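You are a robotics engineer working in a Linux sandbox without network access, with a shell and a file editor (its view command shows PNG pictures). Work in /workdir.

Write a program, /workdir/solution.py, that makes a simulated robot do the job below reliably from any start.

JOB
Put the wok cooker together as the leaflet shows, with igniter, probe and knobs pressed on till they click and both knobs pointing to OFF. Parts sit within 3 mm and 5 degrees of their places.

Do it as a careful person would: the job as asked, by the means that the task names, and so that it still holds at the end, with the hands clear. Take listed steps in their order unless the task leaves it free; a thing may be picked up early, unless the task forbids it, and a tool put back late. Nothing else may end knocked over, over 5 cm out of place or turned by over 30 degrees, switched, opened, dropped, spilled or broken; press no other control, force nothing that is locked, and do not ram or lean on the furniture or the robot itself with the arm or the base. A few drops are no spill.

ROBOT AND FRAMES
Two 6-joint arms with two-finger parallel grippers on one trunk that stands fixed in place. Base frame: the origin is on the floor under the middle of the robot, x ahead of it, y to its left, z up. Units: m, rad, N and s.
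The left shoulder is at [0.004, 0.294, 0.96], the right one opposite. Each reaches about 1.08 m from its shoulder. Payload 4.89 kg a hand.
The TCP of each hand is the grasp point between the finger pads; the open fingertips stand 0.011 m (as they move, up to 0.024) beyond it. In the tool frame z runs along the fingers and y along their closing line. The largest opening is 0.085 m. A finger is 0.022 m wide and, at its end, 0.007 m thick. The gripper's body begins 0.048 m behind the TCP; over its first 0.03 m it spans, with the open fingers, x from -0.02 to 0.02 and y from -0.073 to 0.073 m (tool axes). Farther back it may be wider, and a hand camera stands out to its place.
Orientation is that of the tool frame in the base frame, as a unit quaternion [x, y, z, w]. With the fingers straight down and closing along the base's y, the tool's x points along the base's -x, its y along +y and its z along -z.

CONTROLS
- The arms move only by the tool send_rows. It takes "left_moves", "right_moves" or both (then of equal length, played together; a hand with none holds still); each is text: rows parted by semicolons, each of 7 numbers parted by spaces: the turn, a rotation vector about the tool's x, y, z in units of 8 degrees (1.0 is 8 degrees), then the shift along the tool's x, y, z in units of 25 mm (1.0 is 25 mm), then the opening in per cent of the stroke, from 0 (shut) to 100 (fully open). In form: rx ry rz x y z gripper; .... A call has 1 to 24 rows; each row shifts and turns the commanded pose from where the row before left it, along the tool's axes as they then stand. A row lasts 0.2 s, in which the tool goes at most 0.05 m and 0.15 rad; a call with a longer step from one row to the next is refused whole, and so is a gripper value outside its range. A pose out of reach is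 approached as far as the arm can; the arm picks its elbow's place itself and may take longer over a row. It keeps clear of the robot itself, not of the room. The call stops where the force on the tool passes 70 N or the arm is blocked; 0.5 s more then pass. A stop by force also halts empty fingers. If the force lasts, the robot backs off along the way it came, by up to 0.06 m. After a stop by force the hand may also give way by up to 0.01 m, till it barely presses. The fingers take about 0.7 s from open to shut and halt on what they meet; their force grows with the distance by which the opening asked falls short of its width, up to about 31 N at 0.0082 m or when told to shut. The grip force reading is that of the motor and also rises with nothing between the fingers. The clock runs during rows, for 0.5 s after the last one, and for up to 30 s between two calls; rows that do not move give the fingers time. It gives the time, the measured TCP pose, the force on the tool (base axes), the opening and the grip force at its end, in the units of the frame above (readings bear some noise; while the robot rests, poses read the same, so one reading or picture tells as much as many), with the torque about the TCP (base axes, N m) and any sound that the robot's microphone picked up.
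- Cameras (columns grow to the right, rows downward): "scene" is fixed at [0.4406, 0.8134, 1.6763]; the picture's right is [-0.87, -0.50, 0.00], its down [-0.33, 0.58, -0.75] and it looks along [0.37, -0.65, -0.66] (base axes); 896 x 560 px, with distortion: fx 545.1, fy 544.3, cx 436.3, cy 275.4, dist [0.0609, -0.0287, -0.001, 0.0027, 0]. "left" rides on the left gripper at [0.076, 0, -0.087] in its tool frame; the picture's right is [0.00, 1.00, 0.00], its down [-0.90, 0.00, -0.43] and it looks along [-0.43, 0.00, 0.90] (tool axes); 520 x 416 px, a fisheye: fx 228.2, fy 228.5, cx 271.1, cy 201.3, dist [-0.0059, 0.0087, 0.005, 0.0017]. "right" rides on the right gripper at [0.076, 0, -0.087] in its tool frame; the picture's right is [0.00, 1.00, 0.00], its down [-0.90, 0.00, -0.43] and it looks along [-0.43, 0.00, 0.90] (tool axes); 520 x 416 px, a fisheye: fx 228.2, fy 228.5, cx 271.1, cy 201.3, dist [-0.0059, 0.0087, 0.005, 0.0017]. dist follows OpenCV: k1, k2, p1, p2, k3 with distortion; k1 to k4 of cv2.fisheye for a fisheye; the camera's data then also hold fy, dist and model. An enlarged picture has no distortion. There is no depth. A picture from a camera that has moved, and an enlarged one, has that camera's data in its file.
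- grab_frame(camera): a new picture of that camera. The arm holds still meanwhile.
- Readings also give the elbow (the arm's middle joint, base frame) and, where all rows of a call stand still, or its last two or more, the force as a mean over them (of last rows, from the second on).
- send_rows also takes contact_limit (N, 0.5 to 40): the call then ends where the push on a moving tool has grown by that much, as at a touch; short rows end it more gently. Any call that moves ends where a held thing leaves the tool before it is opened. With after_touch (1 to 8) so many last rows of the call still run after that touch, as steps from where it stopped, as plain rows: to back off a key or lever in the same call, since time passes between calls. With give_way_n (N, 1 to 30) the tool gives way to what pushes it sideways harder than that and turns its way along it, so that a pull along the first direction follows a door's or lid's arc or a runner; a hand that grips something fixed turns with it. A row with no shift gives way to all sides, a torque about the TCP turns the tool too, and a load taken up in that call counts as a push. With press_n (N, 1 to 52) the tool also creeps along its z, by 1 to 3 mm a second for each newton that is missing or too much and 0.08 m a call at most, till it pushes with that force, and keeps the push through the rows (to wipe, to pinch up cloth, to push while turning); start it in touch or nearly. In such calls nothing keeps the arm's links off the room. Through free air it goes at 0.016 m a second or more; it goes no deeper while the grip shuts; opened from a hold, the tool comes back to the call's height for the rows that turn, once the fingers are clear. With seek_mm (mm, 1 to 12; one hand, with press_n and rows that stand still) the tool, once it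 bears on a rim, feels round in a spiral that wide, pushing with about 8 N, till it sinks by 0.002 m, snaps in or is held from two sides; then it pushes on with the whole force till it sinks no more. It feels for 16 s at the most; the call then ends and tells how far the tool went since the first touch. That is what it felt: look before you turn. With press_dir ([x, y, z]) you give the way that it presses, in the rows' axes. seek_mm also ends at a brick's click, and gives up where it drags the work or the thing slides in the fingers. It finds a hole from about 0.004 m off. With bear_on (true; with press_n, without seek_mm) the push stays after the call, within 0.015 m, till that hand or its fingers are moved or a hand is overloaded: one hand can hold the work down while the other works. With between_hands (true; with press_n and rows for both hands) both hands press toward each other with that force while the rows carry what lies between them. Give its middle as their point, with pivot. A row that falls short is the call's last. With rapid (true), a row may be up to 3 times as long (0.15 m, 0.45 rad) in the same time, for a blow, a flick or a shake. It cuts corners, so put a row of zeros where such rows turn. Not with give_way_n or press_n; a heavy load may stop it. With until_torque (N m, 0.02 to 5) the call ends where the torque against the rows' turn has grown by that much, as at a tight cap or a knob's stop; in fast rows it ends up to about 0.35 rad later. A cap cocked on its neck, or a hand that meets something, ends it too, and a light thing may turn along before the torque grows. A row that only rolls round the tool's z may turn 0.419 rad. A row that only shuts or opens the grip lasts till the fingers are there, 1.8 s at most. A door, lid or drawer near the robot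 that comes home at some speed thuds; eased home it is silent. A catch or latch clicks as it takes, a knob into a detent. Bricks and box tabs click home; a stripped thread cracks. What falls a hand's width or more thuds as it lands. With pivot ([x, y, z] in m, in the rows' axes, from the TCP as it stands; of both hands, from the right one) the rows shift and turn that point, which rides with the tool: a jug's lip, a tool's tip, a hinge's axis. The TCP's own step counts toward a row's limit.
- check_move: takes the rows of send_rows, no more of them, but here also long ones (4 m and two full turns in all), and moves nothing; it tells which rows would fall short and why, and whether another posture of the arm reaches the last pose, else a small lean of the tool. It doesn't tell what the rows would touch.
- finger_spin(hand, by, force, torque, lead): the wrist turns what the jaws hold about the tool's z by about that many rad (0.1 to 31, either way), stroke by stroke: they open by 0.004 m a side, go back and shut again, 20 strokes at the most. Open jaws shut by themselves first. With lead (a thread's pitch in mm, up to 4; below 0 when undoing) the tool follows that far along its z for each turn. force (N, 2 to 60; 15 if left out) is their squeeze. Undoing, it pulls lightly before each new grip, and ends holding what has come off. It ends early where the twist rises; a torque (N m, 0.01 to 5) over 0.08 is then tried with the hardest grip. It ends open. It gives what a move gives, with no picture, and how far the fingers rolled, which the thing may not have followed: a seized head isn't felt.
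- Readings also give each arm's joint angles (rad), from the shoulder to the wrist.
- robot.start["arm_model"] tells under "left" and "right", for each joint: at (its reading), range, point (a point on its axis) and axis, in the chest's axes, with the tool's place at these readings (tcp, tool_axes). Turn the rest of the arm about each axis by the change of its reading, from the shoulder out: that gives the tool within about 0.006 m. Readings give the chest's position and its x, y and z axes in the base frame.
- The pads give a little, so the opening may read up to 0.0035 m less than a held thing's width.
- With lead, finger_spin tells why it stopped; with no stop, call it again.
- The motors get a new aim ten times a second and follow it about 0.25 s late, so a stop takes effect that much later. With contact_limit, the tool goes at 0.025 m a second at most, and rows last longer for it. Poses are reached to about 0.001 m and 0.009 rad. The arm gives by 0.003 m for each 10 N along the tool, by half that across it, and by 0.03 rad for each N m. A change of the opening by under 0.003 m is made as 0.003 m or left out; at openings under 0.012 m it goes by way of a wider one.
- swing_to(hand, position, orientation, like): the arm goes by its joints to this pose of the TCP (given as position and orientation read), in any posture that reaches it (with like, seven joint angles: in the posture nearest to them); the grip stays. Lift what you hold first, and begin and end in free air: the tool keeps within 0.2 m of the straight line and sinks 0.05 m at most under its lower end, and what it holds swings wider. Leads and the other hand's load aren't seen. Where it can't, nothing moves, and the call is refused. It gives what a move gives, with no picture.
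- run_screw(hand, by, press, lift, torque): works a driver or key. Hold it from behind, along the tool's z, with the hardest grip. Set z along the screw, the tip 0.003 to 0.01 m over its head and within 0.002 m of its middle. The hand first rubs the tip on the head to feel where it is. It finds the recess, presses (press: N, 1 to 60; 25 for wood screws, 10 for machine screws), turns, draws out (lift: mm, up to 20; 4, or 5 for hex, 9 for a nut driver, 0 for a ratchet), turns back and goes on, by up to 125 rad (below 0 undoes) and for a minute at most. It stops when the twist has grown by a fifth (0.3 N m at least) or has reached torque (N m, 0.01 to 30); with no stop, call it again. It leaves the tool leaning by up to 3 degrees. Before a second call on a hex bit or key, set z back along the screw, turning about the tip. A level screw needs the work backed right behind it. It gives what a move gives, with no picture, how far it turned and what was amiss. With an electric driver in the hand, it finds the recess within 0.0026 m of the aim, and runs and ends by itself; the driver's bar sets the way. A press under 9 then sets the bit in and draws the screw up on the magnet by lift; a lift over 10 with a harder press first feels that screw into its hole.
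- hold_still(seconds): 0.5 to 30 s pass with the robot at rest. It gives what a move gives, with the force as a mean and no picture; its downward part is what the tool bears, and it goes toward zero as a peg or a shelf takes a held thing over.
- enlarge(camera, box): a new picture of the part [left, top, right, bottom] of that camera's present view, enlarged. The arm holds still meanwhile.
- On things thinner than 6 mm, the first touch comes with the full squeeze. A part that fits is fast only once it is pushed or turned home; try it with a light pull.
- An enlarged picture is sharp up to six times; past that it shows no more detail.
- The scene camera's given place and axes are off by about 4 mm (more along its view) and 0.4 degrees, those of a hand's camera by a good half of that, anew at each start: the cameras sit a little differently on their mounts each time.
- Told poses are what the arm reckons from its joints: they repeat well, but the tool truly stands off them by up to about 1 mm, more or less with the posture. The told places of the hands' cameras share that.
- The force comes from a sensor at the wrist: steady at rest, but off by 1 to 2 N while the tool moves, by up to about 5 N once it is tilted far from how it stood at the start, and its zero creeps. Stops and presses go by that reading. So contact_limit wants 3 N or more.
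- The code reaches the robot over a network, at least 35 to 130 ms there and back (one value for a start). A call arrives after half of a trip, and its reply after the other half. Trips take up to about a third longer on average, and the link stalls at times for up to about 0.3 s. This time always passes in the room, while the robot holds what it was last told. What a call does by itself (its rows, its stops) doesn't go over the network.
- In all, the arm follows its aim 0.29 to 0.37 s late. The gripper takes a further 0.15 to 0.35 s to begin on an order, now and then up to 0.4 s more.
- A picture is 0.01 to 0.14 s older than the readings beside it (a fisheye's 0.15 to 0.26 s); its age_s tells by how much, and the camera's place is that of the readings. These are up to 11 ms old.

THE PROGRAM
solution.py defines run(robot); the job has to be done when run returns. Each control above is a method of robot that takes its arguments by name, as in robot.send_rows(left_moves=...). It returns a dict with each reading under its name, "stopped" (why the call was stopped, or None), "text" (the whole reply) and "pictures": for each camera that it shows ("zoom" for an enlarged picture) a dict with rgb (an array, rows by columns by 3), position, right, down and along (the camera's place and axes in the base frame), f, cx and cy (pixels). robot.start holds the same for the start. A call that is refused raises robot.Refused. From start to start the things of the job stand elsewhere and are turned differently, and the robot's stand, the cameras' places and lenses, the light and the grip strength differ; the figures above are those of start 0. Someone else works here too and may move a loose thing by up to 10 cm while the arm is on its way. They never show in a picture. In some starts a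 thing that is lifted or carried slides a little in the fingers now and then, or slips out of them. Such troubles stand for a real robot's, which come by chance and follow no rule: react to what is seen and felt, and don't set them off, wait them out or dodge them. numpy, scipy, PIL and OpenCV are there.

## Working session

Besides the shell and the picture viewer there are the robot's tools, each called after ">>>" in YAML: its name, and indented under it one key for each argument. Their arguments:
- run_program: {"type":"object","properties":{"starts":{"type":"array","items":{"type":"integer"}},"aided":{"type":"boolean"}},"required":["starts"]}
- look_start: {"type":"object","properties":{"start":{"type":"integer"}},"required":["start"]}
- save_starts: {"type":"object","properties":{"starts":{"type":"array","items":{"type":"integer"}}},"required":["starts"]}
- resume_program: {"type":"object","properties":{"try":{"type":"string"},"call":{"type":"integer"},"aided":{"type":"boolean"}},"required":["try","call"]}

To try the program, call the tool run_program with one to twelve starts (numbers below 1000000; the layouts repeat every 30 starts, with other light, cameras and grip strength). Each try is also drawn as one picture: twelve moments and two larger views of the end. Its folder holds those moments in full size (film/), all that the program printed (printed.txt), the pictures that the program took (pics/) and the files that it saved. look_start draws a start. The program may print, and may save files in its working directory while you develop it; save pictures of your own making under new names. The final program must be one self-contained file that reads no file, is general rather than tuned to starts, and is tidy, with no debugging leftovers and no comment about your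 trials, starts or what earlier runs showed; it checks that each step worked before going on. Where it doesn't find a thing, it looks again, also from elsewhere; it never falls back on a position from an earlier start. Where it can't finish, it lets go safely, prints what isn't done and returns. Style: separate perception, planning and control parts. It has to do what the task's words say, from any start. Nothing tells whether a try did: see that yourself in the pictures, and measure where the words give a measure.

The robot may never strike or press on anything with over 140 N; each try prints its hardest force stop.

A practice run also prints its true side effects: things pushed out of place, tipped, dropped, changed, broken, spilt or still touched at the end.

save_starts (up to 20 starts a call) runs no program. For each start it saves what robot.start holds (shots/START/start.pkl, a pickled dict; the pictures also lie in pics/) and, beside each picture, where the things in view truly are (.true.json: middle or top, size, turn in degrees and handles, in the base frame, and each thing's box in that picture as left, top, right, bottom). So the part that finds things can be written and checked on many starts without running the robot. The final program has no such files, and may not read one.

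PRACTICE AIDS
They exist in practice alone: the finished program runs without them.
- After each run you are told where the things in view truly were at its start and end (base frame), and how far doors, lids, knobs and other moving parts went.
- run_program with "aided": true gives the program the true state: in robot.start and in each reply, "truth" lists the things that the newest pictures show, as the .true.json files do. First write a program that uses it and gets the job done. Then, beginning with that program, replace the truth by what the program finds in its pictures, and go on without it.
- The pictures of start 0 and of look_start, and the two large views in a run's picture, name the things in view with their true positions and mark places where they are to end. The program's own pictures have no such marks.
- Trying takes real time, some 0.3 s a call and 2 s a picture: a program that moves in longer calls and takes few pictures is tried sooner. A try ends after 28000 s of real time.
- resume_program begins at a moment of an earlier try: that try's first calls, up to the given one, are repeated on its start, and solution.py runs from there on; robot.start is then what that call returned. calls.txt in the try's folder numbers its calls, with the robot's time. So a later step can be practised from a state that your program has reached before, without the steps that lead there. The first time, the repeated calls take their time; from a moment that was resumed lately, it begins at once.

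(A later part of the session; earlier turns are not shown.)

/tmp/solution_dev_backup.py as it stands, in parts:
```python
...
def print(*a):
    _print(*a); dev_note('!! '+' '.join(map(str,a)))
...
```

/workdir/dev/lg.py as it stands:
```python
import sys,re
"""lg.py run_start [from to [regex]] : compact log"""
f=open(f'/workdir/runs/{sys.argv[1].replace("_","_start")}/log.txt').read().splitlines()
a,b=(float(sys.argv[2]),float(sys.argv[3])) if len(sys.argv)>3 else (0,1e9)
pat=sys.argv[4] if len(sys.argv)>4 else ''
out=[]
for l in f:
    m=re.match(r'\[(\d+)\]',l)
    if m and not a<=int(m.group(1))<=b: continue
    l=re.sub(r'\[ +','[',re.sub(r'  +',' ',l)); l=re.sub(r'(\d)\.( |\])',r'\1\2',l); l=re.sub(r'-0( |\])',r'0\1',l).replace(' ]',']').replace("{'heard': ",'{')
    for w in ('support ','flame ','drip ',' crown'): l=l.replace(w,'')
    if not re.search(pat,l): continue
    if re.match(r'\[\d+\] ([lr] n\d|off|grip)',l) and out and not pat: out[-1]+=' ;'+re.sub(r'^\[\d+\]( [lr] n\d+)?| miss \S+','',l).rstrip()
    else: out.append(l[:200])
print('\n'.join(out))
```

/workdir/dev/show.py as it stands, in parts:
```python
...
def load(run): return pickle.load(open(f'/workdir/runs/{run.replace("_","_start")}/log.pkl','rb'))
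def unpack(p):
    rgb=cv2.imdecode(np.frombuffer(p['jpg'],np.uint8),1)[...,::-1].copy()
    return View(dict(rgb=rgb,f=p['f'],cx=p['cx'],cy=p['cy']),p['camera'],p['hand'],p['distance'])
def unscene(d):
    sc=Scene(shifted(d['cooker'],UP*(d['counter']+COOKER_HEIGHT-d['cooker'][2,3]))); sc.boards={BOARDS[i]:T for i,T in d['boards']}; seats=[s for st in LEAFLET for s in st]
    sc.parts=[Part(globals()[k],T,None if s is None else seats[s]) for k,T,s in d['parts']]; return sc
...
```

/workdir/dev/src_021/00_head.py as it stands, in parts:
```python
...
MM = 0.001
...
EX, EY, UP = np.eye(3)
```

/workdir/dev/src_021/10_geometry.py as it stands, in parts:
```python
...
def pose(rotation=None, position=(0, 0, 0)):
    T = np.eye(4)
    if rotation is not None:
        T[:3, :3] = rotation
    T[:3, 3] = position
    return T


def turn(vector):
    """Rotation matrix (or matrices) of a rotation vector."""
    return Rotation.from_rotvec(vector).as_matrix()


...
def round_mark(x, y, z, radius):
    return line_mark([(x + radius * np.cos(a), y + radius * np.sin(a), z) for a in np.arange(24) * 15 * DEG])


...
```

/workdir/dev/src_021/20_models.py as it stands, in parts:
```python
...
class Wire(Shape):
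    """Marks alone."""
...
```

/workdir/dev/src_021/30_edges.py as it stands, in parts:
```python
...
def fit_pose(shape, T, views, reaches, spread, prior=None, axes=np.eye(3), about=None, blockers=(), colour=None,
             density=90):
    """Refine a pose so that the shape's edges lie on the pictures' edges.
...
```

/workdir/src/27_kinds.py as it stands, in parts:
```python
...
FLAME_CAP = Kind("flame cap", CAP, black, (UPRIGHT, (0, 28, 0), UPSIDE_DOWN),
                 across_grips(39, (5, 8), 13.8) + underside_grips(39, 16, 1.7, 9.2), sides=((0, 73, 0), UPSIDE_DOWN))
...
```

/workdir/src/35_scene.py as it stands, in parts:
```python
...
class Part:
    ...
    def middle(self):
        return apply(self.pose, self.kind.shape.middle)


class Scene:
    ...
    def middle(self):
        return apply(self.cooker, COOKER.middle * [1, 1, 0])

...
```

```bash
cd /workdir && cat src/20_models.py src/25_colours.py src/30_edges.py; cat dev/t_held.py | head -60; cat dev/t_refind.py
```

```text
# ======================================================================================
# Models: the gripper, the cooker and its parts (outlines in mm)
# ======================================================================================

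STROKE = 85.3 * MM
DOWN = np.diag([-1.0, 1.0, -1.0])  # fingers straight down, camera towards the robot


def fingertip(opening):
    """How far the fingertips stand beyond the TCP; they swing on parallel links."""
    return np.sqrt((57.15 * MM) ** 2 - (opening / 2 - 6 * MM) ** 2) - 32.75 * MM


def finger_corners(opening):
    """Convex pieces, as corners in the tool frame, that hide things from the hand's own camera."""
    h, tip = opening / 2 / MM, fingertip(opening) / MM
    pieces = [lattice([-20, 20], [-26, 26], [-75, -50])]
    for side in (-1, 1):
        knuckle = lattice([-17, 17], [side * (h + 2), side * (h + 34)], [tip - 57, tip - 38])
        pieces += [lattice([-11, 11], [side * h, side * (h + 6.5)], [tip - 38, tip - 1]),
                   lattice([-8, 8], [side * h, side * (h + 13)], [tip - 43, tip - 7]),
                   np.vstack([knuckle, lattice([-20, 20], [side * 5, side * 75], [-80, -75])])]
    return [piece.reshape(-1, 3) * MM for piece in pieces]


@lru_cache(None)
def hand_spheres(opening):
    """Spheres (x, y, z, radius, clearance wished for) in the tool frame that cover the gripper and its camera."""
    h, tip = opening / 2 / MM, fingertip(opening) / MM
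    groups = [([0], [-20, 0, 20], [-68, -90], [21], [8]),
              ([0], [0], [-112, -140, -170, -200], [42], [15]),
              ([-45], [-8, 8], [-95, -112], [16], [12]),
              ([78], [-8, 8], [-98], [23], [12]),
              ([52], [0], [-115], [18], [12])]
    for side in (-1, 1):
        pad = [side * (h + 3.25)]
        groups += [([-11, -4, 4, 11], [side * h, side * (h + 6.5)], [tip], [0], [2.2]),
                   ([-7.75, 0, 7.75], pad, [tip - 4], [3.25], [3]),
                   ([-7.75, 0, 7.75], pad, tip - np.arange(8.5, 37, 5.2), [3.25], [3]),
                   ([-2.5, 2.5], [side * (h + 6.7)], tip - np.arange(13, 40, 8), [6], [3]),
                   ([-8, 8], [side * (h + 10), side * (h + 24)], [tip - 48], [9.5], [5]),
                   ([-9, 9], [side * (h / 2 + 11), side * (0.7 * h + 32)], [tip / 2 - 61], [11], [6]),
                   ([-8, 8], [side * (0.4 * h + 44)], [-86], [13], [8])]
    return np.vstack([lattice(*group).reshape(-1, 5) for group in groups]) * MM


class Wire(Shape):
    """Marks alone."""
    middle, radius = np.zeros(3), 0.05


def open_hand_sights():
    """Edges of the open gripper that its camera always sees, in the tool frame."""
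    marks = []
    for s in (-1, 1):
        lines = [[(11, 44.13, 3), (11, 44.13, -26.17), (11, 49.23, -26.17), (11, 49.23, 3)],
                 [(11, 44.13, -26.17), (7, 44.13, -26.17)], [(-11, 42.63, -25), (-11, 42.63, 1)],
                 [(4, 42.63, 11.25), (-3, 42.63, 11.25)],
                 [(9, 1, -49.42), (9, 8, -47.53), (9, 15.7, -47.53), (9, 15.7, -50.5)]]
        for line in lines:
            marks += line_mark(np.array(line) * (1, s, 1), unit((1, 0, -1)), closed=False)
    return Wire([], marks)


def on_cooker(x=0.0, y=0.0, z=0.0, yaw=0.0):
    """A pose in the cooker's frame (mm, degrees): origin on its top under the burner, x away from the knobs."""
    return pose(turn(UP * yaw * DEG), np.array([x, y, z]) * MM)


COOKER_HEIGHT = 62 * MM
PIN_Y, STEP_Z, STEM_X, STEM_Y, SOCKET_R = 28.5, 17, -152, 40, 116
SOCKET_YAWS = (45, -45, 135, -135)


def cooker_shape():
    solids = [block(-178, 121, 249, -62, 0, drawn=[]),
              Lathe([(0, 0), (50, 0), (50, 10), (48, 12), (37.5, 12), (37.5, STEP_Z - 2), (35.5, STEP_Z),
                     (11, STEP_Z), (11, 27.5), (9.5, 29), (0, 29)])]
    marks = []
    for s in (-1, 1):
        solids += [Lathe([(0, STEP_Z), (2.1, STEP_Z), (2.1, 28.2), (1.4, 28.9), (0, 28.9)],
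                         on_cooker(0, s * PIN_Y), drawn=[1, 2]),
                   Lathe([(0, 0), (3, 0), (3, 13.1), (2.1, 14), (0, 14)], on_cooker(STEM_X, s * STEM_Y), drawn=[1, 2])]
        marks += round_mark(0, s * PIN_Y, STEP_Z, 6) + bar_mark(-131.5, -124.5, s * STEM_Y, 3, 0.2)
    for yaw in SOCKET_YAWS:
        frame = on_cooker(yaw=yaw) @ on_cooker(SOCKET_R)
        solids.append(block(-25.6, 25.6, 27.2, 0, 7, frame, drawn=[0, 1]))
        rims = bar_mark(-25.6, 25.6, 0, 27.2, 9) + bar_mark(-22.6, 22.6, 0, 21.2, 7)
        marks += [(apply(frame, a), apply(frame, b), normal) for a, b, normal in rims]
    return Shape(solids, marks)


COOKER = cooker_shape()
PLUG = Shape([Lathe([(2.2, 0), (7, 0), (7, 19.7), (2.7, 22.8), (1.2, 22.8), (1.2, 27.7), (0, 27.7), (0, 13), (2.2, 13)],
                    drawn=range(6))], girdle_mark(13, 7))
BOWL = Shape([Lathe([(50.8, 0), (86, 0), (86, 15.7), (82.9, 15.7), (82.9, 5.5), (50.8, 2.2)])])
BRASS_CROWN = Shape([Lathe([(11.6, 0), (19, 0), (19, 21.6), (11.6, 21.6)])])
GREY_CROWN = Shape([Lathe([(38.2, 0), (57, 0), (57, 19.6), (38.2, 19.6)])])
CAP = Shape([Lathe([(0, 0), (11, 0), (11, 6.8), (19.5, 6.8), (19.5, 13.8), (10, 15.7), (0, 16)], drawn=[1, 3, 4])])
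RING = Shape([Lathe([(58, 0), (61.4, 0), (61.4, 11.6), (40, 11.6), (40, 6.3), (58, 6.3)], drawn=[1, 2, 3, 4])])
SUPPORT = Shape([block(-22, 22, 20, 0, 13.5),
                 Prism([(-18, 13.5), (12, 13.5), (18, 45.5), (66, 48.5), (66, 54.5), (0, 63.6), (-10, 63.6)], 12)])
KNOB = Shape([Lathe([(0, 0), (19, 0), (19, 7.5), (0, 7.5)]), block(-17.7, 17.7, 13.7, 7.5, 23.8)],
             bar_mark(0, 17.2, 0, 4, 24.1))


# ======================================================================================
# Perception: colours
# ======================================================================================

def ramp(value, low, high):
    return np.clip((value - low) / (high - low), 0, 1)


def lead(view, a, b):
    """By what share colour channel a leads channel b."""
    first, second = view.smooth[..., a], view.smooth[..., b]
    return (first - second) / (first + second + 20)


def green(view):
    return ramp(lead(view, 1, 0), 0.10, 0.18) * ramp(lead(view, 1, 2), 0.0, 0.05)


def copper(view):
    over_blue = lead(view, 0, 2)
    return ramp(over_blue, 0.1, 0.22) * ramp(lead(view, 0, 1) / over_blue.clip(0.05), 0.22, 0.32)


def brass(view):
    return ramp(lead(view, 1, 2), 0.15, 0.28) * ramp(lead(view, 1, 0), 0.2, 0.12) * ramp(lead(view, 0, 1), 0.22, 0.16)


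def pale(view):
    return ramp(view.smooth.min(2) / view.smooth.max(2).clip(1), 0.6, 0.75) * ramp(view.smooth.min(2), 50, 90)


def white(view):
    value = view.smooth.min(2)
    contrast = value / (view.surroundings(value, cv2.MORPH_OPEN, 0.035) + 10)
    bright = value / min(view.level, 165) + 0.3 * ramp(contrast, 1.3, 1.7)
    return ramp(bright, 0.75, 1.3) * (0.3 + 0.7 * ramp(contrast, 1.05, 1.45))


def black(view):
    value = view.smooth.max(2)
    around = view.surroundings(value, cv2.MORPH_CLOSE, 0.07)
    dark = ramp(value / view.level, 1.05, 0.65) * (0.55 + 0.45 * ramp(value / (around + 1), 0.9, 0.5))
    dark *= ramp(lead(view, 1, 0), 0.18, 0.1) * ramp(lead(view, 0, 2), 0.2, 0.1)
    return view.surroundings(dark, cv2.MORPH_CLOSE, 0.0075)


# ======================================================================================
# Perception: pictures and edge fitting
# ======================================================================================

def camera_pose(picture):
    axes = np.column_stack([picture["right"], picture["down"], picture["along"]])
    return pose(Rotation.from_matrix(axes).as_matrix(), picture["position"])


class View:
    """An undistorted picture with its camera's pose and the things that hide part of it."""

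    def __init__(self, picture, camera, hand=None, distance=0.2):
        self.rgb = picture["rgb"]
        self.f, self.centre = picture["f"], np.array([picture["cx"], picture["cy"]], float)
        self.size = np.array(self.rgb.shape[1::-1])
        self.camera = camera
        self.hand = hand  # (tool pose, opening) of the gripper in the picture
        self.distance = distance  # to what is looked at
        self.maps = {}

    @property
    def eye(self):
        return self.camera[:3, 3]

    @cached_property
    def smooth(self):
        return cv2.GaussianBlur(self.rgb.astype(np.float32), (0, 0), 0.7)

    @cached_property
    def level(self):
        """The picture's usual brightness."""
        return np.percentile(self.smooth.max(2), 60)

    def surroundings(self, image, operation, width):
        """The image with all that is narrower than width (m) closed or opened away."""
        size = int(np.clip(width * self.f / self.distance, 5, 301)) | 1
        return cv2.morphologyEx(cv2.medianBlur(image, 3), operation, np.ones((size, size), np.uint8))

    def likeness(self, colour, slack=0.0):
        """How much each pixel, or the best one within slack (m) of it, has the colour."""
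        if (colour, slack) not in self.maps:
            size = int(2 * slack * self.f / self.distance) | 1
            self.maps[colour, slack] = (cv2.dilate(self.likeness(colour), np.ones((size, size), np.uint8)) * self.clear
                                        if slack else colour(self).astype(np.float32))
        return self.maps[colour, slack]

    def cells(self, points):
        """Rows and columns of the pixels nearest to the points."""
        index = np.clip(self.project(points)[0] + 0.5, 0, self.size - 1).astype(np.intp)
        return index[..., 1], index[..., 0]

    def edge_field(self, blur):
        """Edge strength as a complex number whose angle is twice that of the gradient; blur is in metres."""
        if blur not in self.maps:
            image = np.log(self.smooth + 20)
            doubled = np.mean((cv2.Sobel(image, -1, 1, 0) + 1j * cv2.Sobel(image, -1, 0, 1)) ** 2, 2)
            doubled *= self.clear / (np.abs(doubled) + 0.15)
            sigma = max(blur * self.f / self.distance, 0.8)
            field = cv2.GaussianBlur(np.dstack([doubled.real, doubled.imag]).astype(np.float32), (0, 0), sigma)
            self.maps[blur] = field.view(np.complex64)[..., 0] * np.float32(np.hypot(1, sigma / 1.5))
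        return self.maps[blur]

    def project(self, points):
        p = (points - self.eye) @ self.camera[:3, :3]
        depth = np.maximum(p[..., 2], 1e-3)
        return p[..., :2] * (self.f / depth)[..., None] + self.centre, depth

    @cached_property
    def clear(self):
        """1 where the gripper does not stand in the picture."""
        mask = np.ones(self.rgb.shape[:2], np.uint8)
        if self.hand is not None:
            tool, opening = self.hand
            for corners in finger_corners(opening):
                pixels = np.clip(self.project(apply(tool, corners))[0], -4000, 4000)
                cv2.fillConvexPoly(mask, cv2.convexHull(np.int32(pixels.round())), 0)
        mask[[0, -1]], mask[:, [0, -1]] = 0, 0
        return cv2.erode(mask, np.ones((5, 5), np.uint8))

    def shows(self, pixels):
        index = np.clip(pixels + 0.5, 0, self.size - 1).astype(np.intp)
        return self.clear[index[..., 1], index[..., 0]] > 0

    @staticmethod
    def sample(image, pixels):
        """Bilinear samples of an image at pixels of any leading shape."""
        rows = np.float32(pixels.reshape(len(pixels), -1, 2))
        values = cv2.remap(image, rows, None, cv2.INTER_LINEAR, borderMode=cv2.BORDER_REPLICATE)
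        return values.reshape(pixels.shape[:-1] + image.shape[2:])


@dataclass
class Traces:
    """A model's edge samples in one view, each with the likeliest picture edges across it."""
    points: np.ndarray     # base frame
    normals: np.ndarray    # in the picture, pointing off the model
    gain: np.ndarray       # pixels along the normal per metre of movement of the point
    scale: np.ndarray      # pixels per metre
    contour: np.ndarray
    offsets: np.ndarray    # pixels from the sample to each candidate edge
    strengths: np.ndarray  # 0 to 1
    plain: np.ndarray      # the strengths with no regard to colour


def visible_edges(shape, T, view, step, blockers=()):
    """The model's edge samples that the view shows: points, tangents, outward directions, contour flags."""
    eye = apply(inverse(T), view.eye)
    points, tangents, outward, facing, contour = shape.edges(eye, step)
    index = np.flatnonzero(facing & view.shows(view.project(apply(T, points))[0]))
    starts = points[index] + outward[index] * 0.5 * MM + unit(eye - points[index]) * 0.5 * MM
    index = index[~shape.blocks(starts, eye)]
    for other, place in blockers:
        starts = apply(inverse(place) @ T, points[index] + unit(eye - points[index]) * 2.5 * MM)
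        index = index[~other.blocks(starts, apply(inverse(place), view.eye))]
    R = T[:3, :3].T
    return apply(T, points[index]), tangents[index] @ R, outward[index] @ R, contour[index]


def trace_edges(shape, T, view, step, reach, blockers=(), colour=None):
    """Look for picture edges within reach (m) across the model's edges; a contour must leave the colour."""
    points, tangents, outward, contour = visible_edges(shape, T, view, step, blockers)
    if len(points) < 4:
        return None
    pixels, depth = view.project(points)
    along = unit(view.project(points + tangents * 1e-4)[0] - pixels)
    normals = along[:, ::-1] * [1, -1]
    normals *= np.where(np.sum(normals * (view.project(points + outward * 1e-4)[0] - pixels), 1) < 0, -1, 1)[:, None]
    scale = view.f / depth
    in_camera = np.column_stack([normals, -np.sum(normals * (pixels - view.centre), 1) / view.f])
    gain = in_camera @ view.camera[:3, :3].T * scale[:, None]

    span = int(np.clip(reach * np.median(scale), 3, 60)) + 3
    across = np.arange(-span, span + 1)
    length = np.linspace(-1, 1, 5) * np.clip(0.4 * step * np.median(scale), 1.5, 4)
    grid = (pixels[:, None, None] + across[:, None, None] * normals[:, None, None]
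            + length[:, None] * along[:, None, None])
    profile = view.sample(view.smooth, grid).mean(2)
    slope = np.linalg.norm(profile[:, 2:] - profile[:, :-2], axis=2)
    level = ndimage.uniform_filter1d(profile.mean(2), 5, axis=1)[:, 2:-2]
    before, here, after = slope[:, :-2], slope[:, 1:-1], slope[:, 2:]
    contrast = here / (level + 25)
    strength = np.where((here >= before) & (here > after), contrast ** 2 / (contrast ** 2 + 0.13 ** 2), 0)
    plain = strength = strength * view.shows(grid[:, 2:-2, 2])
    if colour is not None:
        likeness = view.sample(view.likeness(colour), grid).mean(2)
        drop = likeness[:, :-4] - likeness[:, 4:]
        strength = plain * np.where(contour[:, None], np.clip(0.35 + 2 * drop, 0.1, 1), 0.6)
    place = across[2:-2] + 0.5 * (before - after) / np.minimum(before - 2 * here + after, -1e-6)
    best = np.argsort(-strength * np.exp(-0.5 * (across[2:-2] / span) ** 2), axis=1)[:, :4]
    return Traces(points, normals, gain, scale, contour,
                  *(np.take_along_axis(values, best, 1) for values in (place.clip(-span, span), strength, plain)))


def solve_traces(jacobian, offsets, strengths, widths, information, prior_offset):
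    """Robust least squares for the parameter step that brings the samples onto picture edges."""
    step = np.zeros(jacobian.shape[1])
    for width in widths:
        residual = offsets - (jacobian @ step)[:, None]
        weight = strengths * np.exp(-0.5 * (residual / width[:, None]) ** 2)
        weight /= weight.sum(1, keepdims=True) + 0.15
        weight /= (3 * width[:, None]) ** 2
        normal = (jacobian.T * weight.sum(1)) @ jacobian + information
        step = np.linalg.solve(normal, jacobian.T @ np.sum(weight * offsets, 1) + information @ prior_offset)
    return step


@dataclass
class Fit:
    pose: np.ndarray
    support: float = 0.0  # share of the visible model edges that lie on picture edges
    contour: float = 0.0  # the same for its contour alone
    outline: float = 0.0  # the same again, with no regard to colour
    count: int = 0  #DEV

    @property
    def quality(self):
        return self.support + self.contour


def fit_pose(shape, T, views, reaches, spread, prior=None, axes=np.eye(3), about=None, blockers=(), colour=None,
             density=90):
    """Refine a pose so that the shape's edges lie on the pictures' edges.

    reaches are the search widths of the rounds. spread gives the standard deviations (m, rad) of the prior pose,
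    each one number or three along the axes, at the point about (the shape's middle if left out). Each view may
    slide a little, as arm poses are not exact.
    """
    prior, about = T if prior is None else prior, shape.middle if about is None else about
    step = round(float(np.clip(2 * np.pi * shape.radius / density, 1.2 * MM, 8 * MM)), 4)
    deviations = np.concatenate([np.broadcast_to(s, 3) for s in spread])
    slide_deviation = 0.45 * MM if len(views) > 1 else 1e-7
    information = np.diag(np.concatenate([deviations, np.full(2 * len(views), slide_deviation)]) ** -2.0)
    slides = np.zeros(2 * len(views))
    for reach in reaches:
        middle = apply(T, about)
        rows = []
        for k, view in enumerate(views):
            traces = trace_edges(shape, T, view, step, reach, blockers, colour)
            if traces is not None:
                jacobian = np.zeros((len(traces.points), len(information)))
                jacobian[:, :3] = traces.gain @ axes
                jacobian[:, 3:6] = np.cross(traces.points - middle, traces.gain) @ axes
                jacobian[:, 6 + 2 * k:8 + 2 * k] = traces.normals * traces.scale[:, None]
                rows.append((jacobian, traces.offsets - (jacobian[:, 6:] @ slides)[:, None], traces.strengths,
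                             traces.plain, traces.scale, traces.contour))
        if not rows:
            return Fit(T)
        jacobian, offsets, strengths, plain, scale, contour = (np.concatenate(column) for column in zip(*rows))
        widths = [np.maximum(reach * scale * share, 0.6) for share in (0.6, 0.6, 0.45, 0.35, 0.25, 0.2, 0.15, 0.15)]
        to_prior = np.concatenate([(apply(prior, about) - middle) @ axes,
                                   turn_vector(prior[:3, :3] @ T[:3, :3].T) @ axes, -slides])
        change = solve_traces(jacobian, offsets, strengths, widths, information, to_prior)
        T = shifted(turned_about(T, turn(axes @ change[3:6]), middle), axes @ change[:3])
        slides += change[6:]
    miss = (offsets - (jacobian @ change)[:, None]) / np.maximum(0.3 * MM * scale, 0.8)[:, None]
    agreements = np.max([strengths, plain] * np.exp(-0.5 * miss ** 2), axis=2)
    return Fit(T, agreements[0].mean(), *agreements[:, contour].sum(1) / max(contour.sum(), 1), len(contour))  #DEV
    return Fit(T, agreements[0].mean(), *agreements[:, contour].sum(1) / max(contour.sum(), 1))


def calibrate_mount(picture, told_mount):
    """The camera's true pose on its hand, from a picture of the open fingers; None if they cannot be made out."""
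    sights, view = open_hand_sights(), View(picture, told_mount)

    def fit_from(T, reaches):
        return fit_pose(sights, T, [view], np.array(reaches) * MM, (4 * MM, 0.005), np.eye(4), density=240)

    rough = [fit_from(pose(None, np.array(offset) * MM), (4, 2.5, 1.2))
             for offset in itertools.product((-4, 0, 4), (-2.5, 2.5), (-4, 0, 4))]
    best = fit_from(max(rough, key=lambda fit: fit.support).pose, (1, 0.7, 0.5))
    return inverse(best.pose) @ told_mount if best.support > 0.6 else None


__name__='x'; exec(open('/workdir/dev/show.py').read())
import collections
KN={k.name:k for k in (IGNITER,PROBE,DRIP_BOWL,SMALL_CROWN,LARGE_CROWN,FLAME_CAP,FLAME_RING,FINGER,GAS_KNOB)}
def entries(runs,prefix):
    for r in runs:
        for f in sorted(glob.glob(f'/workdir/runs/{r}*/log.pkl')):
            L=pickle.load(open(f,'rb')); tag=f.split('/')[-2].replace('start','')[1:]
            for i,l in enumerate(L):
                if l[0]=='fit' and l[1].startswith(prefix): yield tag,i,l,L
def truth_of(l,c):
    if not l[7]: return None
    t=min((t for t in l[7] if 'centre' in t and 'body' not in t['name'] and l[1].split()[-1] in t['name']),key=lambda t:np.linalg.norm(t['centre']-c),default=None)
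    return t
"""re-run logged searches; print what differs from the log"""
exec(open('/workdir/dev/t_held.py').read())
names=sys.argv[1].split(',')
for r in sys.argv[2:]:
  for f in sorted(glob.glob(f'/workdir/runs/{r.replace("_","_start")}{"" if "_" in r else "*"}/log.pkl')):
    L=pickle.load(open(f,'rb')); prev=None; tag=f.split('/')[-2].replace('start','')
    for i,l in enumerate(L):
        if l[0] not in('fit','found'): continue
        d=l[6] if l[0]=='fit' else l[3]
        if l[0]=='found' and l[1] in names:
            sc=unscene(d); old=unscene(prev); views=[unpack(p) for p in l[2]]
            same=lambda p,S:any(q.kind is p.kind and np.allclose(q.pose,p.pose) for q in S.parts)
            new=[p for p in sc.parts if not same(p,old)]; gone=[p for p in old.parts if not same(p,sc)]
            sc.parts=[p for p in sc.parts if p not in new]; t0=time.time()
            if l[1] in('left','right'):
                sign=1 if l[1]=='left' else -1
                c=sc.middle+np.array([(-0.28,0.1*sign,0),(0.2,0.62*sign,0)]); b=[s for s in sc.boards if s not in old.boards]
                if not b: continue
                wanted=[k for k in dict.fromkeys(Lookout.BOARD_LOADS[BOARDS.index(b[0])]) for _ in range(sc.missing().count(k))]
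                got=Search(sc,views,c.min(0),c.max(0),(sc.counter,sc.counter+BOARD_HEIGHT)).find(wanted,SUSPECT_MERIT)
            elif l[1]=='inspect':
                if not gone: prev=d; continue
                p=gone[0]; m=p.middle; R=p.kind.shape.radius+.035
                got=Search(sc,views,m-R,m+R,sc.levels(m-R,m+R),[p]).find([p.kind],CLOSE_MERIT)
            else:
                A=sum(np.eye(3)-np.outer(v.camera[:3,2],v.camera[:3,2]) for v in views)
                R=.26 if len(views)>3 else .14
                rays=[unit(v.camera[:3,:3]@[*((v.size/2-v.centre)/v.f),1]) for v in views]
                m=np.linalg.solve(sum(np.eye(3)-np.outer(u,u) for u in rays),sum((np.eye(3)-np.outer(u,u))@v.eye for u,v in zip(rays,views)))
                got=Search(sc,views,m-1.1*R,m+1.1*R,sc.levels(m-1.1*R,m+1.1*R)).find(sc.missing(),SUSPECT_MERIT)
            near=lambda p,Q:any(q.kind is p.kind and np.linalg.norm(q.middle-p.middle)<.008 for q in Q)
            s=lambda p:f"{p.kind.name.split()[-1]} {p.merit:.2f} {p.middle.round(3)}"
            print(tag,i,l[1],'%.0fs'%(time.time()-t0),'min %.2f'%min([p.merit for p in got],default=0),'NEW',[s(p) for p in got if not near(p,new)],'LOST',[s(p) for p in new if not near(p,got)],flush=True)
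        prev=d
```

```bash
cd /workdir && python3 dev/lg.py 023_15 105 140 | cut -c1-220; cat dev/show.py | head -70
```

```text
[110] grip 38.0 reads 37.6
[116] #45 held brass: c0.94 s0.93 n206 mv[0.6 0.3 -0.2] tn[0.1 0 0] | [0.2 0.7 -0.4] t159 ; 4 F[0 1 1] w37.6 touch
[126] #51 follow: c0.55 s0.60 n608 mv[-0.4 0 0] tn[0 0 -0.1] | [1.5 0.5 0.8] t0
[134] #55 comb: 1.33 [0.604 0.489 0.921] t2
"""show.py run_start idx idx ... : montage of logged fits"""
exec(open('/workdir/dev/env.py').read())
def load(run): return pickle.load(open(f'/workdir/runs/{run.replace("_","_start")}/log.pkl','rb'))
def unpack(p):
    rgb=cv2.imdecode(np.frombuffer(p['jpg'],np.uint8),1)[...,::-1].copy()
    return View(dict(rgb=rgb,f=p['f'],cx=p['cx'],cy=p['cy']),p['camera'],p['hand'],p['distance'])
def unscene(d):
    sc=Scene(shifted(d['cooker'],UP*(d['counter']+COOKER_HEIGHT-d['cooker'][2,3]))); sc.boards={BOARDS[i]:T for i,T in d['boards']}; seats=[s for st in LEAFLET for s in st]
    sc.parts=[Part(globals()[k],T,None if s is None else seats[s]) for k,T,s in d['parts']]; return sc
if __name__=='__main__':
    ims=[]; size=380; cols=4
    for a in sys.argv[1:]:
        if '_' in a: L=load(a); continue
        if a[0]=='s': size=int(a[1:]); continue
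        if a[0]=='c': cols=int(a[1:]); continue
        raw=a.endswith('r'); a=a.rstrip('r'); i,_,sel=a.partition(':'); l=L[int(i)]
        vs=l[5] if l[0]=='fit' else l[2]
        if sel: vs=[vs[int(k)] for k in sel]
        for p in vs:
            v=unpack(p); im=gam(v.rgb[...,::-1]).copy()
            if raw: pass
            elif l[0]=='fit': overlay(globals()[l[2]],l[3],v,.002,im=im)
            else:
                for q in unscene(l[3]).parts: overlay(q.kind.shape,q.pose,v,.003,im=im)
            cv2.putText(im,a+' '+l[1],(5,22),0,.7,(0,255,255),2); ims.append(im)
    mont(ims,min(cols,len(ims)),size)
```

```bash
cd /workdir && cat dev/lg.py; python3 dev/lg.py 023_15 0 2000 'cap|inspect|Trouble' | cut -c1-200 | head -90
```

```text
import sys,re
"""lg.py run_start [from to [regex]] : compact log"""
f=open(f'/workdir/runs/{sys.argv[1].replace("_","_start")}/log.txt').read().splitlines()
a,b=(float(sys.argv[2]),float(sys.argv[3])) if len(sys.argv)>3 else (0,1e9)
pat=sys.argv[4] if len(sys.argv)>4 else ''
out=[]
for l in f:
    m=re.match(r'\[(\d+)\]',l)
    if m and not a<=int(m.group(1))<=b: continue
    l=re.sub(r'\[ +','[',re.sub(r'  +',' ',l)); l=re.sub(r'(\d)\.( |\])',r'\1\2',l); l=re.sub(r'-0( |\])',r'0\1',l).replace(' ]',']').replace("{'heard': ",'{')
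    for w in ('support ','flame ','drip ',' crown'): l=l.replace(w,'')
    if not re.search(pat,l): continue
    if re.match(r'\[\d+\] ([lr] n\d|off|grip)',l) and out and not pat: out[-1]+=' ;'+re.sub(r'^\[\d+\]( [lr] n\d+)?| miss \S+','',l).rstrip()
    else: out.append(l[:200])
print('\n'.join(out))
[19] #8 right: knob 1.61 [0.592 -0.021 0.924] t0 | cap 1.52 [0.593 -0.091 0.92] t0 | finger 1.46 [0.577 -0.196 0.944] t0 | finger 1.39 [0.631 -0.199 0.944] t0 | finger 1.32 [0.664 -0.217 0.944] t0 | f
[40] #12 inspect: knob 0.95 [0.787 -0.056 0.912] t14
[68] #21 inspect: igniter 1.19 [0.568 0.671 0.92] t90
[100] #37 inspect: 1.39 [0.573 0.445 0.93] t90
[142] #59 inspect: 1.30 [0.604 0.489 0.922] t180
[176] #75 inspect: 1.20 [0.605 0.569 0.93] t90
[206] == cap >> left cost 2.4 tilt 60/49 gap 7 grip 18
[215] #95 pick cap: c0.83 s0.73 n156 mv[1.7 0.9 0.3] tn[0 0 0] | [-1.4 -0.1 -0.5] t0
[230] #102 held cap: c0.89 s0.84 n126 mv[0.5 -0.4 1.9] tn[-0.1 -0.3 0] | [-0.6 0.5 0.3] t109
[249] #112 comb: cap 1.38 [0.594 -0.086 0.914] t0
[258] #116 inspect: cap 1.47 [0.593 -0.086 0.915] t0
[258] == cap left cost 0.7 tilt 0/0 gap 7 grip 22
[262] #118 pick cap: c0.77 s0.67 n154 mv[0.2 0.7 0] tn[0 0 0] | [0.5 -1 5.1] t180
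[273] #124 held cap: c0.87 s0.82 n120 mv[0.3 0.1 -0.2] tn[0 0 0] | [-0.1 -0.2 5.8] t180
[287] #133 check cap: c0.87 s0.85 n314 mv[-0.2 -0.4 2.2] tn[0 0 0] | [0.5 0.9 5.7] t180
[287] !! cap recovered: True
[342] #157 inspect: knob 1.07 [0.559 0.056 0.92] t33
[407] #189 inspect: knob 0.89 [0.797 -0.017 0.916] t49
[423] #195 inspect: knob 0.95 [0.788 -0.056 0.912] t13
[423] !! Trouble: the knob is not as it was seen.
[446] #204 inspect: 
[446] !! Trouble: the knob is not as it was seen.
[479] #215 inspect: knob 0.85 [0.797 -0.023 0.917] t42
[501] #222 inspect: knob 1.09 [0.791 -0.061 0.911] t0
[501] !! Trouble: the knob is not as it was seen.
[527] #232 inspect: 
[527] !! Trouble: the knob is not as it was seen.
[556] #242 inspect: knob 0.93 [0.787 -0.077 0.914] t11
[575] #249 inspect: knob 0.92 [0.795 -0.047 0.92] t51
[575] !! Trouble: the knob is not as it was seen.
[605] #260 inspect: knob 1.00 [0.788 -0.085 0.912] t10
[605] !! Trouble: the knob is not as it was seen.
[631] #270 inspect: 
[631] !! Trouble: the knob is not as it was seen.
[667] #281 inspect: knob 0.90 [0.796 -0.02 0.916] t41
[691] #289 inspect: knob 1.06 [0.788 -0.055 0.913] t13
[691] !! Trouble: the knob is not as it was seen.
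[712] #298 inspect: knob 0.88 [0.791 -0.018 0.915] t113
[712] !! Trouble: the knob is not as it was seen.
[735] #306 inspect: knob 1.03 [0.789 -0.059 0.913] t9
[735] !! Trouble: the knob is not as it was seen.
[758] #315 inspect: 
[758] !! Trouble: the knob is not as it was seen.
[794] #326 inspect: knob 0.95 [0.787 -0.068 0.911] t0
[820] #334 inspect: knob 0.91 [0.798 -0.031 0.915] t30
[820] !! Trouble: the knob is not as it was seen.
[841] #343 inspect: knob 1.00 [0.789 -0.072 0.912] t12
[841] !! Trouble: the knob is not as it was seen.
```

```bash
cd /workdir && python3 dev/show.py 023_15 116 116r 133 133r s330 c5
```

```text
(no output)
```

View /tmp/m.png

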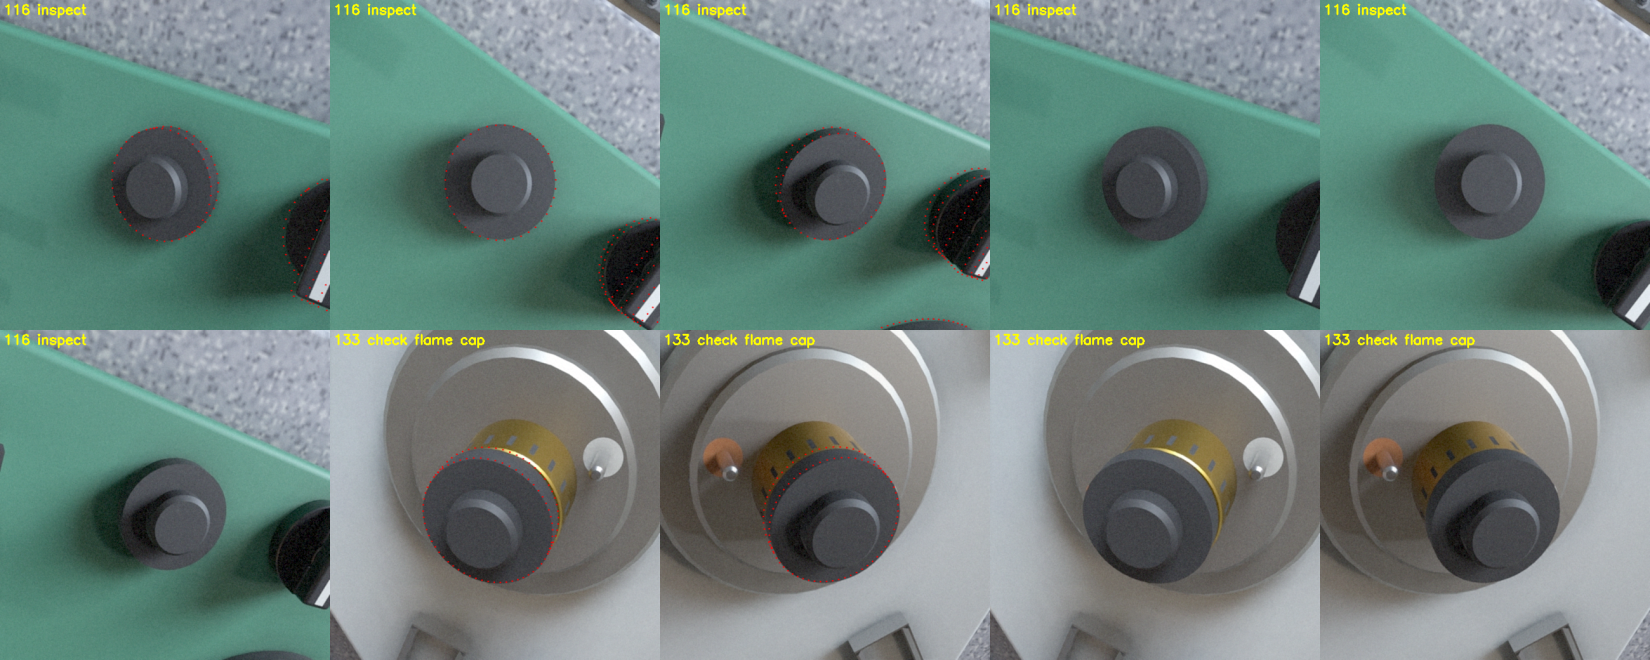

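```bash
cd /workdir && sed -n '/^def round_mark/,/^$/p;/^def line_mark/,/^$/p;/^def girdle_mark/,/^$/p' src/10_geometry.py; sed -n '/^class Shape/,$p' src/10_geometry.py | head -120; cat dev/inject2.py
```

```text
def line_mark(corners, normal=UP, closed=True):
    """A mark on a surface, as straight pieces (from, to, surface normal) between corners given in mm."""
    corners = np.array(corners, float) * MM
    pieces = list(zip(corners, np.roll(corners, -1, 0)))
    return [(a, b, np.array(normal, float)) for a, b in (pieces if closed else pieces[:-1])]

def round_mark(x, y, z, radius):
    return line_mark([(x + radius * np.cos(a), y + radius * np.sin(a), z) for a in np.arange(24) * 15 * DEG])

def girdle_mark(z, radius):
    """A line round the side of a cylinder."""
    return [(a, b, unit((a + b) * [1, 1, 0])) for a, b, _ in round_mark(0, 0, z, radius)]

class Shape:
    """A union of solids with marks on it."""

    def __init__(self, solids, marks=()):
        self.solids, self.marks = solids, list(marks)
        self._creases, self._skins = {}, {}

    def distance(self, points):
        return np.minimum.reduce([solid.distance(points) for solid in self.solids])

    def skin(self, step):
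        """Points spread over the surface."""
        if step not in self._skins:
            points = np.vstack([apply(s.frame, p) for s in self.solids for p in s.skin(step)])
            self._skins[step] = points[self.distance(points) > -0.6 * MM]
        return self._skins[step]

    @cached_property
    def bounds(self):
        points = self.skin(8 * MM)
        return points.min(0), points.max(0)

    @cached_property
    def middle(self):
        return (self.bounds[0] + self.bounds[1]) / 2

    @cached_property
    def radius(self):
        return np.linalg.norm(self.skin(8 * MM) - self.middle, axis=1).max()

    def creases(self, step):
        if step not in self._creases:
            rows = []
            for s in self.solids:
                R = s.frame[:3, :3].T
                rows += [(apply(s.frame, p), t @ R, a @ R, b @ R, np.full(len(p), convex))
                         for p, t, a, b, convex in s.creases(step)]
            for a, b, normal in self.marks:
                n = int(np.linalg.norm(b - a) / step) + 1
                normals = np.tile(normal, (n, 1))
                rows.append((a + (b - a) * ((np.arange(n) + 0.5) / n)[:, None], np.tile(unit(b - a), (n, 1)),
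                             normals, normals, np.full(n, False)))
            self._creases[step] = [np.concatenate(column) for column in zip(*rows)]
        return self._creases[step]

    def edges(self, eye, step):
        """Edge samples for an eye: points, tangents, outward directions, which face it, which are its contour."""
        points, tangents, a, b, convex = self.creases(step)
        sight = unit(eye - points)
        front_a, front_b = np.sum(a * sight, 1) > 0.03, np.sum(b * sight, 1) > 0.03
        rows = [(points, tangents, unit(a + b), np.where(convex, front_a | front_b, front_a & front_b),
                 convex & (front_a != front_b))]
        for s in self.solids:
            R = s.frame[:3, :3].T
            rows += [(apply(s.frame, p), t @ R, n @ R, np.full(len(p), True), np.full(len(p), True))
                     for p, t, n in s.limbs(eye, step)]
        return [np.concatenate(column) for column in zip(*rows)]

    def blocks(self, starts, end):
        """Which of the straight paths from starts to the end run into the shape."""
        heading, length = unit(end - starts), np.linalg.norm(end - starts, axis=1)
        hit = np.zeros(len(starts), bool)
        for solid in self.solids:
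            t, limit = solid.crossing(starts, heading)
            t, limit = np.maximum(t, 0), np.minimum(limit, length)
            live = np.flatnonzero((t < limit) & ~hit)
            while len(live):
                d = solid.distance(starts[live] + heading[live] * t[live, None])
                hit[live] = d < 0
                t[live] += np.maximum(d, 1.5 * MM)
                live = live[(d >= 0) & (t[live] < limit[live])]
        return hit


# overturn parts on purpose, forget them, then let the job recover
def _plan_over(P,part,rest):
    kind=part.kind; keep=kind.sides,part.pose; best=None
    pick=P.rate(kind,part.pose,P.scene.things(part),[WIDE_GAP,NARROW_GAP])
    kind.sides=rest; R0=turn(np.array(rest[0])*DEG); part.pose=pose(R0,part.pose[:3,3])
    st,b=P.waystations(part); kind.sides,part.pose=keep
    tot=(b+pick.cost).min((1,2))+np.array([0 if abs(s[2,2]-R0[2,2])<1e-3 and s[2,3]<P.scene.counter+.055 else np.inf for s in st])
    tot+=np.array([2*np.linalg.norm(s[:2,3]-part.pose[:2,3]) for s in st])
    for k in np.argsort(tot)[:40]:
        if not np.isfinite(tot[k]): break
        m=P.move(part,pick,P.rate(kind,st[k],P.scene.things(part),[WIDE_GAP]),0,None)
        if np.isfinite(m.cost) and (best is None or m.cost<best.cost): best=m
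        if best and best.cost<3: break
    return best
def _overturn(job,part,rests):
    for rest in rests:
        m=_plan_over(job.rig.planner,part,rest)
        if not m: dev_note(f'no way to overturn {part.kind.name} {rest}'); break
        dev_move(m)
        try: job.handler.carry(m)
        except Trouble as t: dev_note(f'inject trouble {t}'); break
        if rest is not rests[-1]:
            kind=part.kind; job.lookout.inspect(part); part=job.scene.parts[-1]
            if part.kind is not kind: return
    if part in job.scene.parts: job.lookout.lose(part,part.middle)
END=((0,94.6,0),(0,-94.6,0)); DOWN_=((0,178,0),); SIDE=((126.7,0,0),(-126.7,0,0))
def _run(job):
    job.get_bearings(); job.lookout.hunt(); sc=job.scene
    odd=int(round(sc.cooker[1,3]/0.05))%2
    get=lambda k:[p for p in sc.loose() if p.kind is k and p.pose[2,2]>0.9]
    tests=[(SMALL_CROWN,[[((0,90,0),)],[((0,90,0),),((0,160,0),)]][odd],LEAFLET[2][:1]),(FLAME_CAP,[((0,109,0),)],LEAFLET[3][:1]),
           (GAS_KNOB,[[END,DOWN_,SIDE],[END]][odd],LEAFLET[5][:1]),(GAS_KNOB,[[END,DOWN_],[END,DOWN_,SIDE]][odd],LEAFLET[5])]
    for kind,rests,step in tests:
        if get(kind): _overturn(job,get(kind)[0],rests)
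        print(kind.name,'recovered:',job.complete(step))
Job.run=_run
```

```bash
cd /workdir && cat > dev/t_spig.py <<'EOF'
exec(open('/workdir/dev/t_held.py').read())
def spigot(T,views,r,z=0):
    W=Wire([],[(a,b,-n) for a,b,n in round_mark(0,0,z,r)])
    return fit_pose(W,T,views,np.array([2,1.2])*MM,(1*MM,0.02)).support
FL=pose(turn(EX*np.pi),20.6*MM*UP)
def both(T,views):
    D=T if T[2,2]<0 else T@FL
    return ' '.join('%.2f'%spigot(D,views,r,z) for r,z in((9.3,0),(11,1.7),(11,6.8)))
for r in sys.argv[1:]:
  for f in sorted(glob.glob(f'/workdir/runs/{r}*/log.pkl')):
    L=pickle.load(open(f,'rb')); tag=f.split('/')[-2].replace('start',''); prev=None
    for i,l in enumerate(L):
        if l[0]=='fit' and l[1]=='check flame cap':
            print(tag,i,'check',both(l[3],[unpack(p) for p in l[5]]))
        if l[0]=='found' and l[1] in('inspect','comb'):
            sc=unscene(l[3]); old=unscene(prev)
            for p in sc.parts:
                if p.kind is FLAME_CAP and not any(q.kind is p.kind and np.allclose(q.pose,p.pose) for q in old.parts):
                    print(tag,i,l[1],'tilt %.0f'%np.degrees(np.arccos(p.pose[2,2].clip(-1,1))),p.middle.round(3),both(p.pose,[unpack(q) for q in l[2]]))
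        if l[0] in('fit','found'): prev=l[6] if l[0]=='fit' else l[3]
EOF
python3 dev/t_spig.py 023 022 021 017
```

```text
023_1 58 comb tilt 180 [ 0.591 -0.18   0.919] 0.66 0.52 0.36
023_1 62 inspect tilt 180 [ 0.592 -0.179  0.919] 0.55 0.55 0.28
023_1 81 inspect tilt 0 [0.568 0.407 0.92 ] 0.01 0.01 0.01
023_1 98 check 0.01 0.01 0.01
023_15 112 comb tilt 0 [ 0.594 -0.086  0.914] 0.74 0.52 0.35
023_15 116 inspect tilt 0 [ 0.593 -0.086  0.915] 0.63 0.57 0.42
023_15 133 check 0.59 0.63 0.41
023_17 80 comb tilt 0 [ 0.529 -0.135  0.914] 0.71 0.54 0.42
023_17 84 inspect tilt 180 [ 0.529 -0.134  0.919] 0.58 0.62 0.37
023_17 102 inspect tilt 0 [0.569 0.508 0.92 ] 0.04 0.05 0.06
023_17 119 check 0.06 0.06 0.05
023_19 82 comb tilt 180 [ 0.719 -0.118  0.92 ] 0.74 0.53 0.45
023_19 86 inspect tilt 180 [ 0.719 -0.117  0.92 ] 0.64 0.63 0.40
023_19 107 inspect tilt 0 [0.724 0.336 0.92 ] 0.02 0.02 0.02
023_19 124 check 0.04 0.03 0.03
022_2074 222 check 0.02 0.02 0.01
022_2074 339 check 0.05 0.04 0.05
022_2173 213 check 0.01 0.01 0.02
022_3001 152 check 0.07 0.05 0.06
022_3001 275 check 0.06 0.05 0.06
022_3032 175 check 0.01 0.01 0.01
022_3032 320 check 0.03 0.03 0.02
022_3064 190 check 0.05 0.03 0.04
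022_3064 304 check 0.01 0.02 0.02
022_3096 162 inspect tilt 39 [ 0.588 -0.062  0.913] 0.02 0.02 0.02
022_3096 193 check 0.03 0.02 0.02
022_3096 344 check 0.02 0.02 0.03
022_3128 146 check 0.01 0.02 0.01
022_3128 339 check 0.01 0.02 0.01
022_3160 153 check 0.02 0.02 0.02
022_3160 161 inspect tilt 0 [0.884 0.085 1.002] 0.00 0.00 0.00
022_3160 316 check 0.02 0.02 0.02
022_3193 191 check 0.03 0.04 0.02
022_3193 341 check 0.03 0.02 0.03
022_3225 154 check 0.08 0.06 0.06
022_3225 310 check 0.05 0.06 0.06
022_3257 156 check 0.01 0.01 0.02
022_3257 279 check 0.01 0.01 0.01
022_3289 169 check 0.02 0.02 0.02
022_3289 310 check 0.02 0.01 0.02
021_1051 170 check 0.01 0.02 0.02
021_1051 309 check 0.01 0.01 0.02
021_1147 180 check 0.01 0.01 0.02
021_1147 323 check 0.02 0.02 0.01
021_1241 154 check 0.01 0.01 0.01
021_1241 314 check 0.01 0.02 0.01
021_1337 175 check 0.01 0.01 0.01
021_1337 298 check 0.01 0.01 0.02
021_2012 163 comb tilt 0 [ 0.528 -0.278  0.92 ] 0.04 0.04 0.05
021_2012 181 check 0.02 0.02 0.02
021_2012 295 check 0.06 0.06 0.06
021_2043 154 comb tilt 0 [ 0.713 -0.159  0.921] 0.05 0.06 0.05
021_2043 172 check 0.03 0.04 0.04
021_2043 285 check 0.01 0.01 0.01
021_2074 260 check 0.05 0.04 0.04
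021_2074 378 check 0.05 0.05 0.04
021_2105 13 inspect tilt 38 [ 0.774 -0.297  0.912] 0.15 0.14 0.04
021_2105 173 check 0.02 0.02 0.02
021_2105 328 check 0.03 0.02 0.02
021_2138 171 check 0.02 0.02 0.03
021_2138 313 check 0.02 0.02 0.02
021_2173 197 check 0.02 0.01 0.02
021_2205 146 check 0.03 0.03 0.03
021_2205 266 check 0.03 0.02 0.02
021_2238 167 check 0.02 0.01 0.02
021_2238 288 check 0.02 0.02 0.02
017_1020 162 check 0.02 0.01 0.01
017_1020 286 check 0.02 0.01 0.01
017_1084 193 check 0.04 0.04 0.05
017_1084 303 check 0.03 0.05 0.04
017_1116 155 inspect tilt 39 [ 0.589 -0.061  0.913] 0.02 0.01 0.01
017_1116 186 check 0.01 0.02 0.02
017_1116 334 check 0.02 0.01 0.01
017_1147 162 check 0.04 0.06 0.02
017_1147 292 check 0.05 0.08 0.02
017_1178 140 check 0.03 0.03 0.03
017_1178 327 check 0.03 0.02 0.02
017_1209 154 check 0.03 0.03 0.04
017_1209 280 check 0.04 0.06 0.05
017_1241 148 check 0.01 0.01 0.02
017_1241 291 check 0.01 0.01 0.02
017_1273 188 check 0.05 0.04 0.05
017_1273 330 check 0.06 0.04 0.05
017_1304 161 check 0.03 0.02 0.02
017_1304 302 check 0.03 0.03 0.03
017_1337 380 check 0.01 0.01 0.01
017_1369 161 check 0.01 0.01 0.02
017_1369 278 check 0.01 0.01 0.01
```

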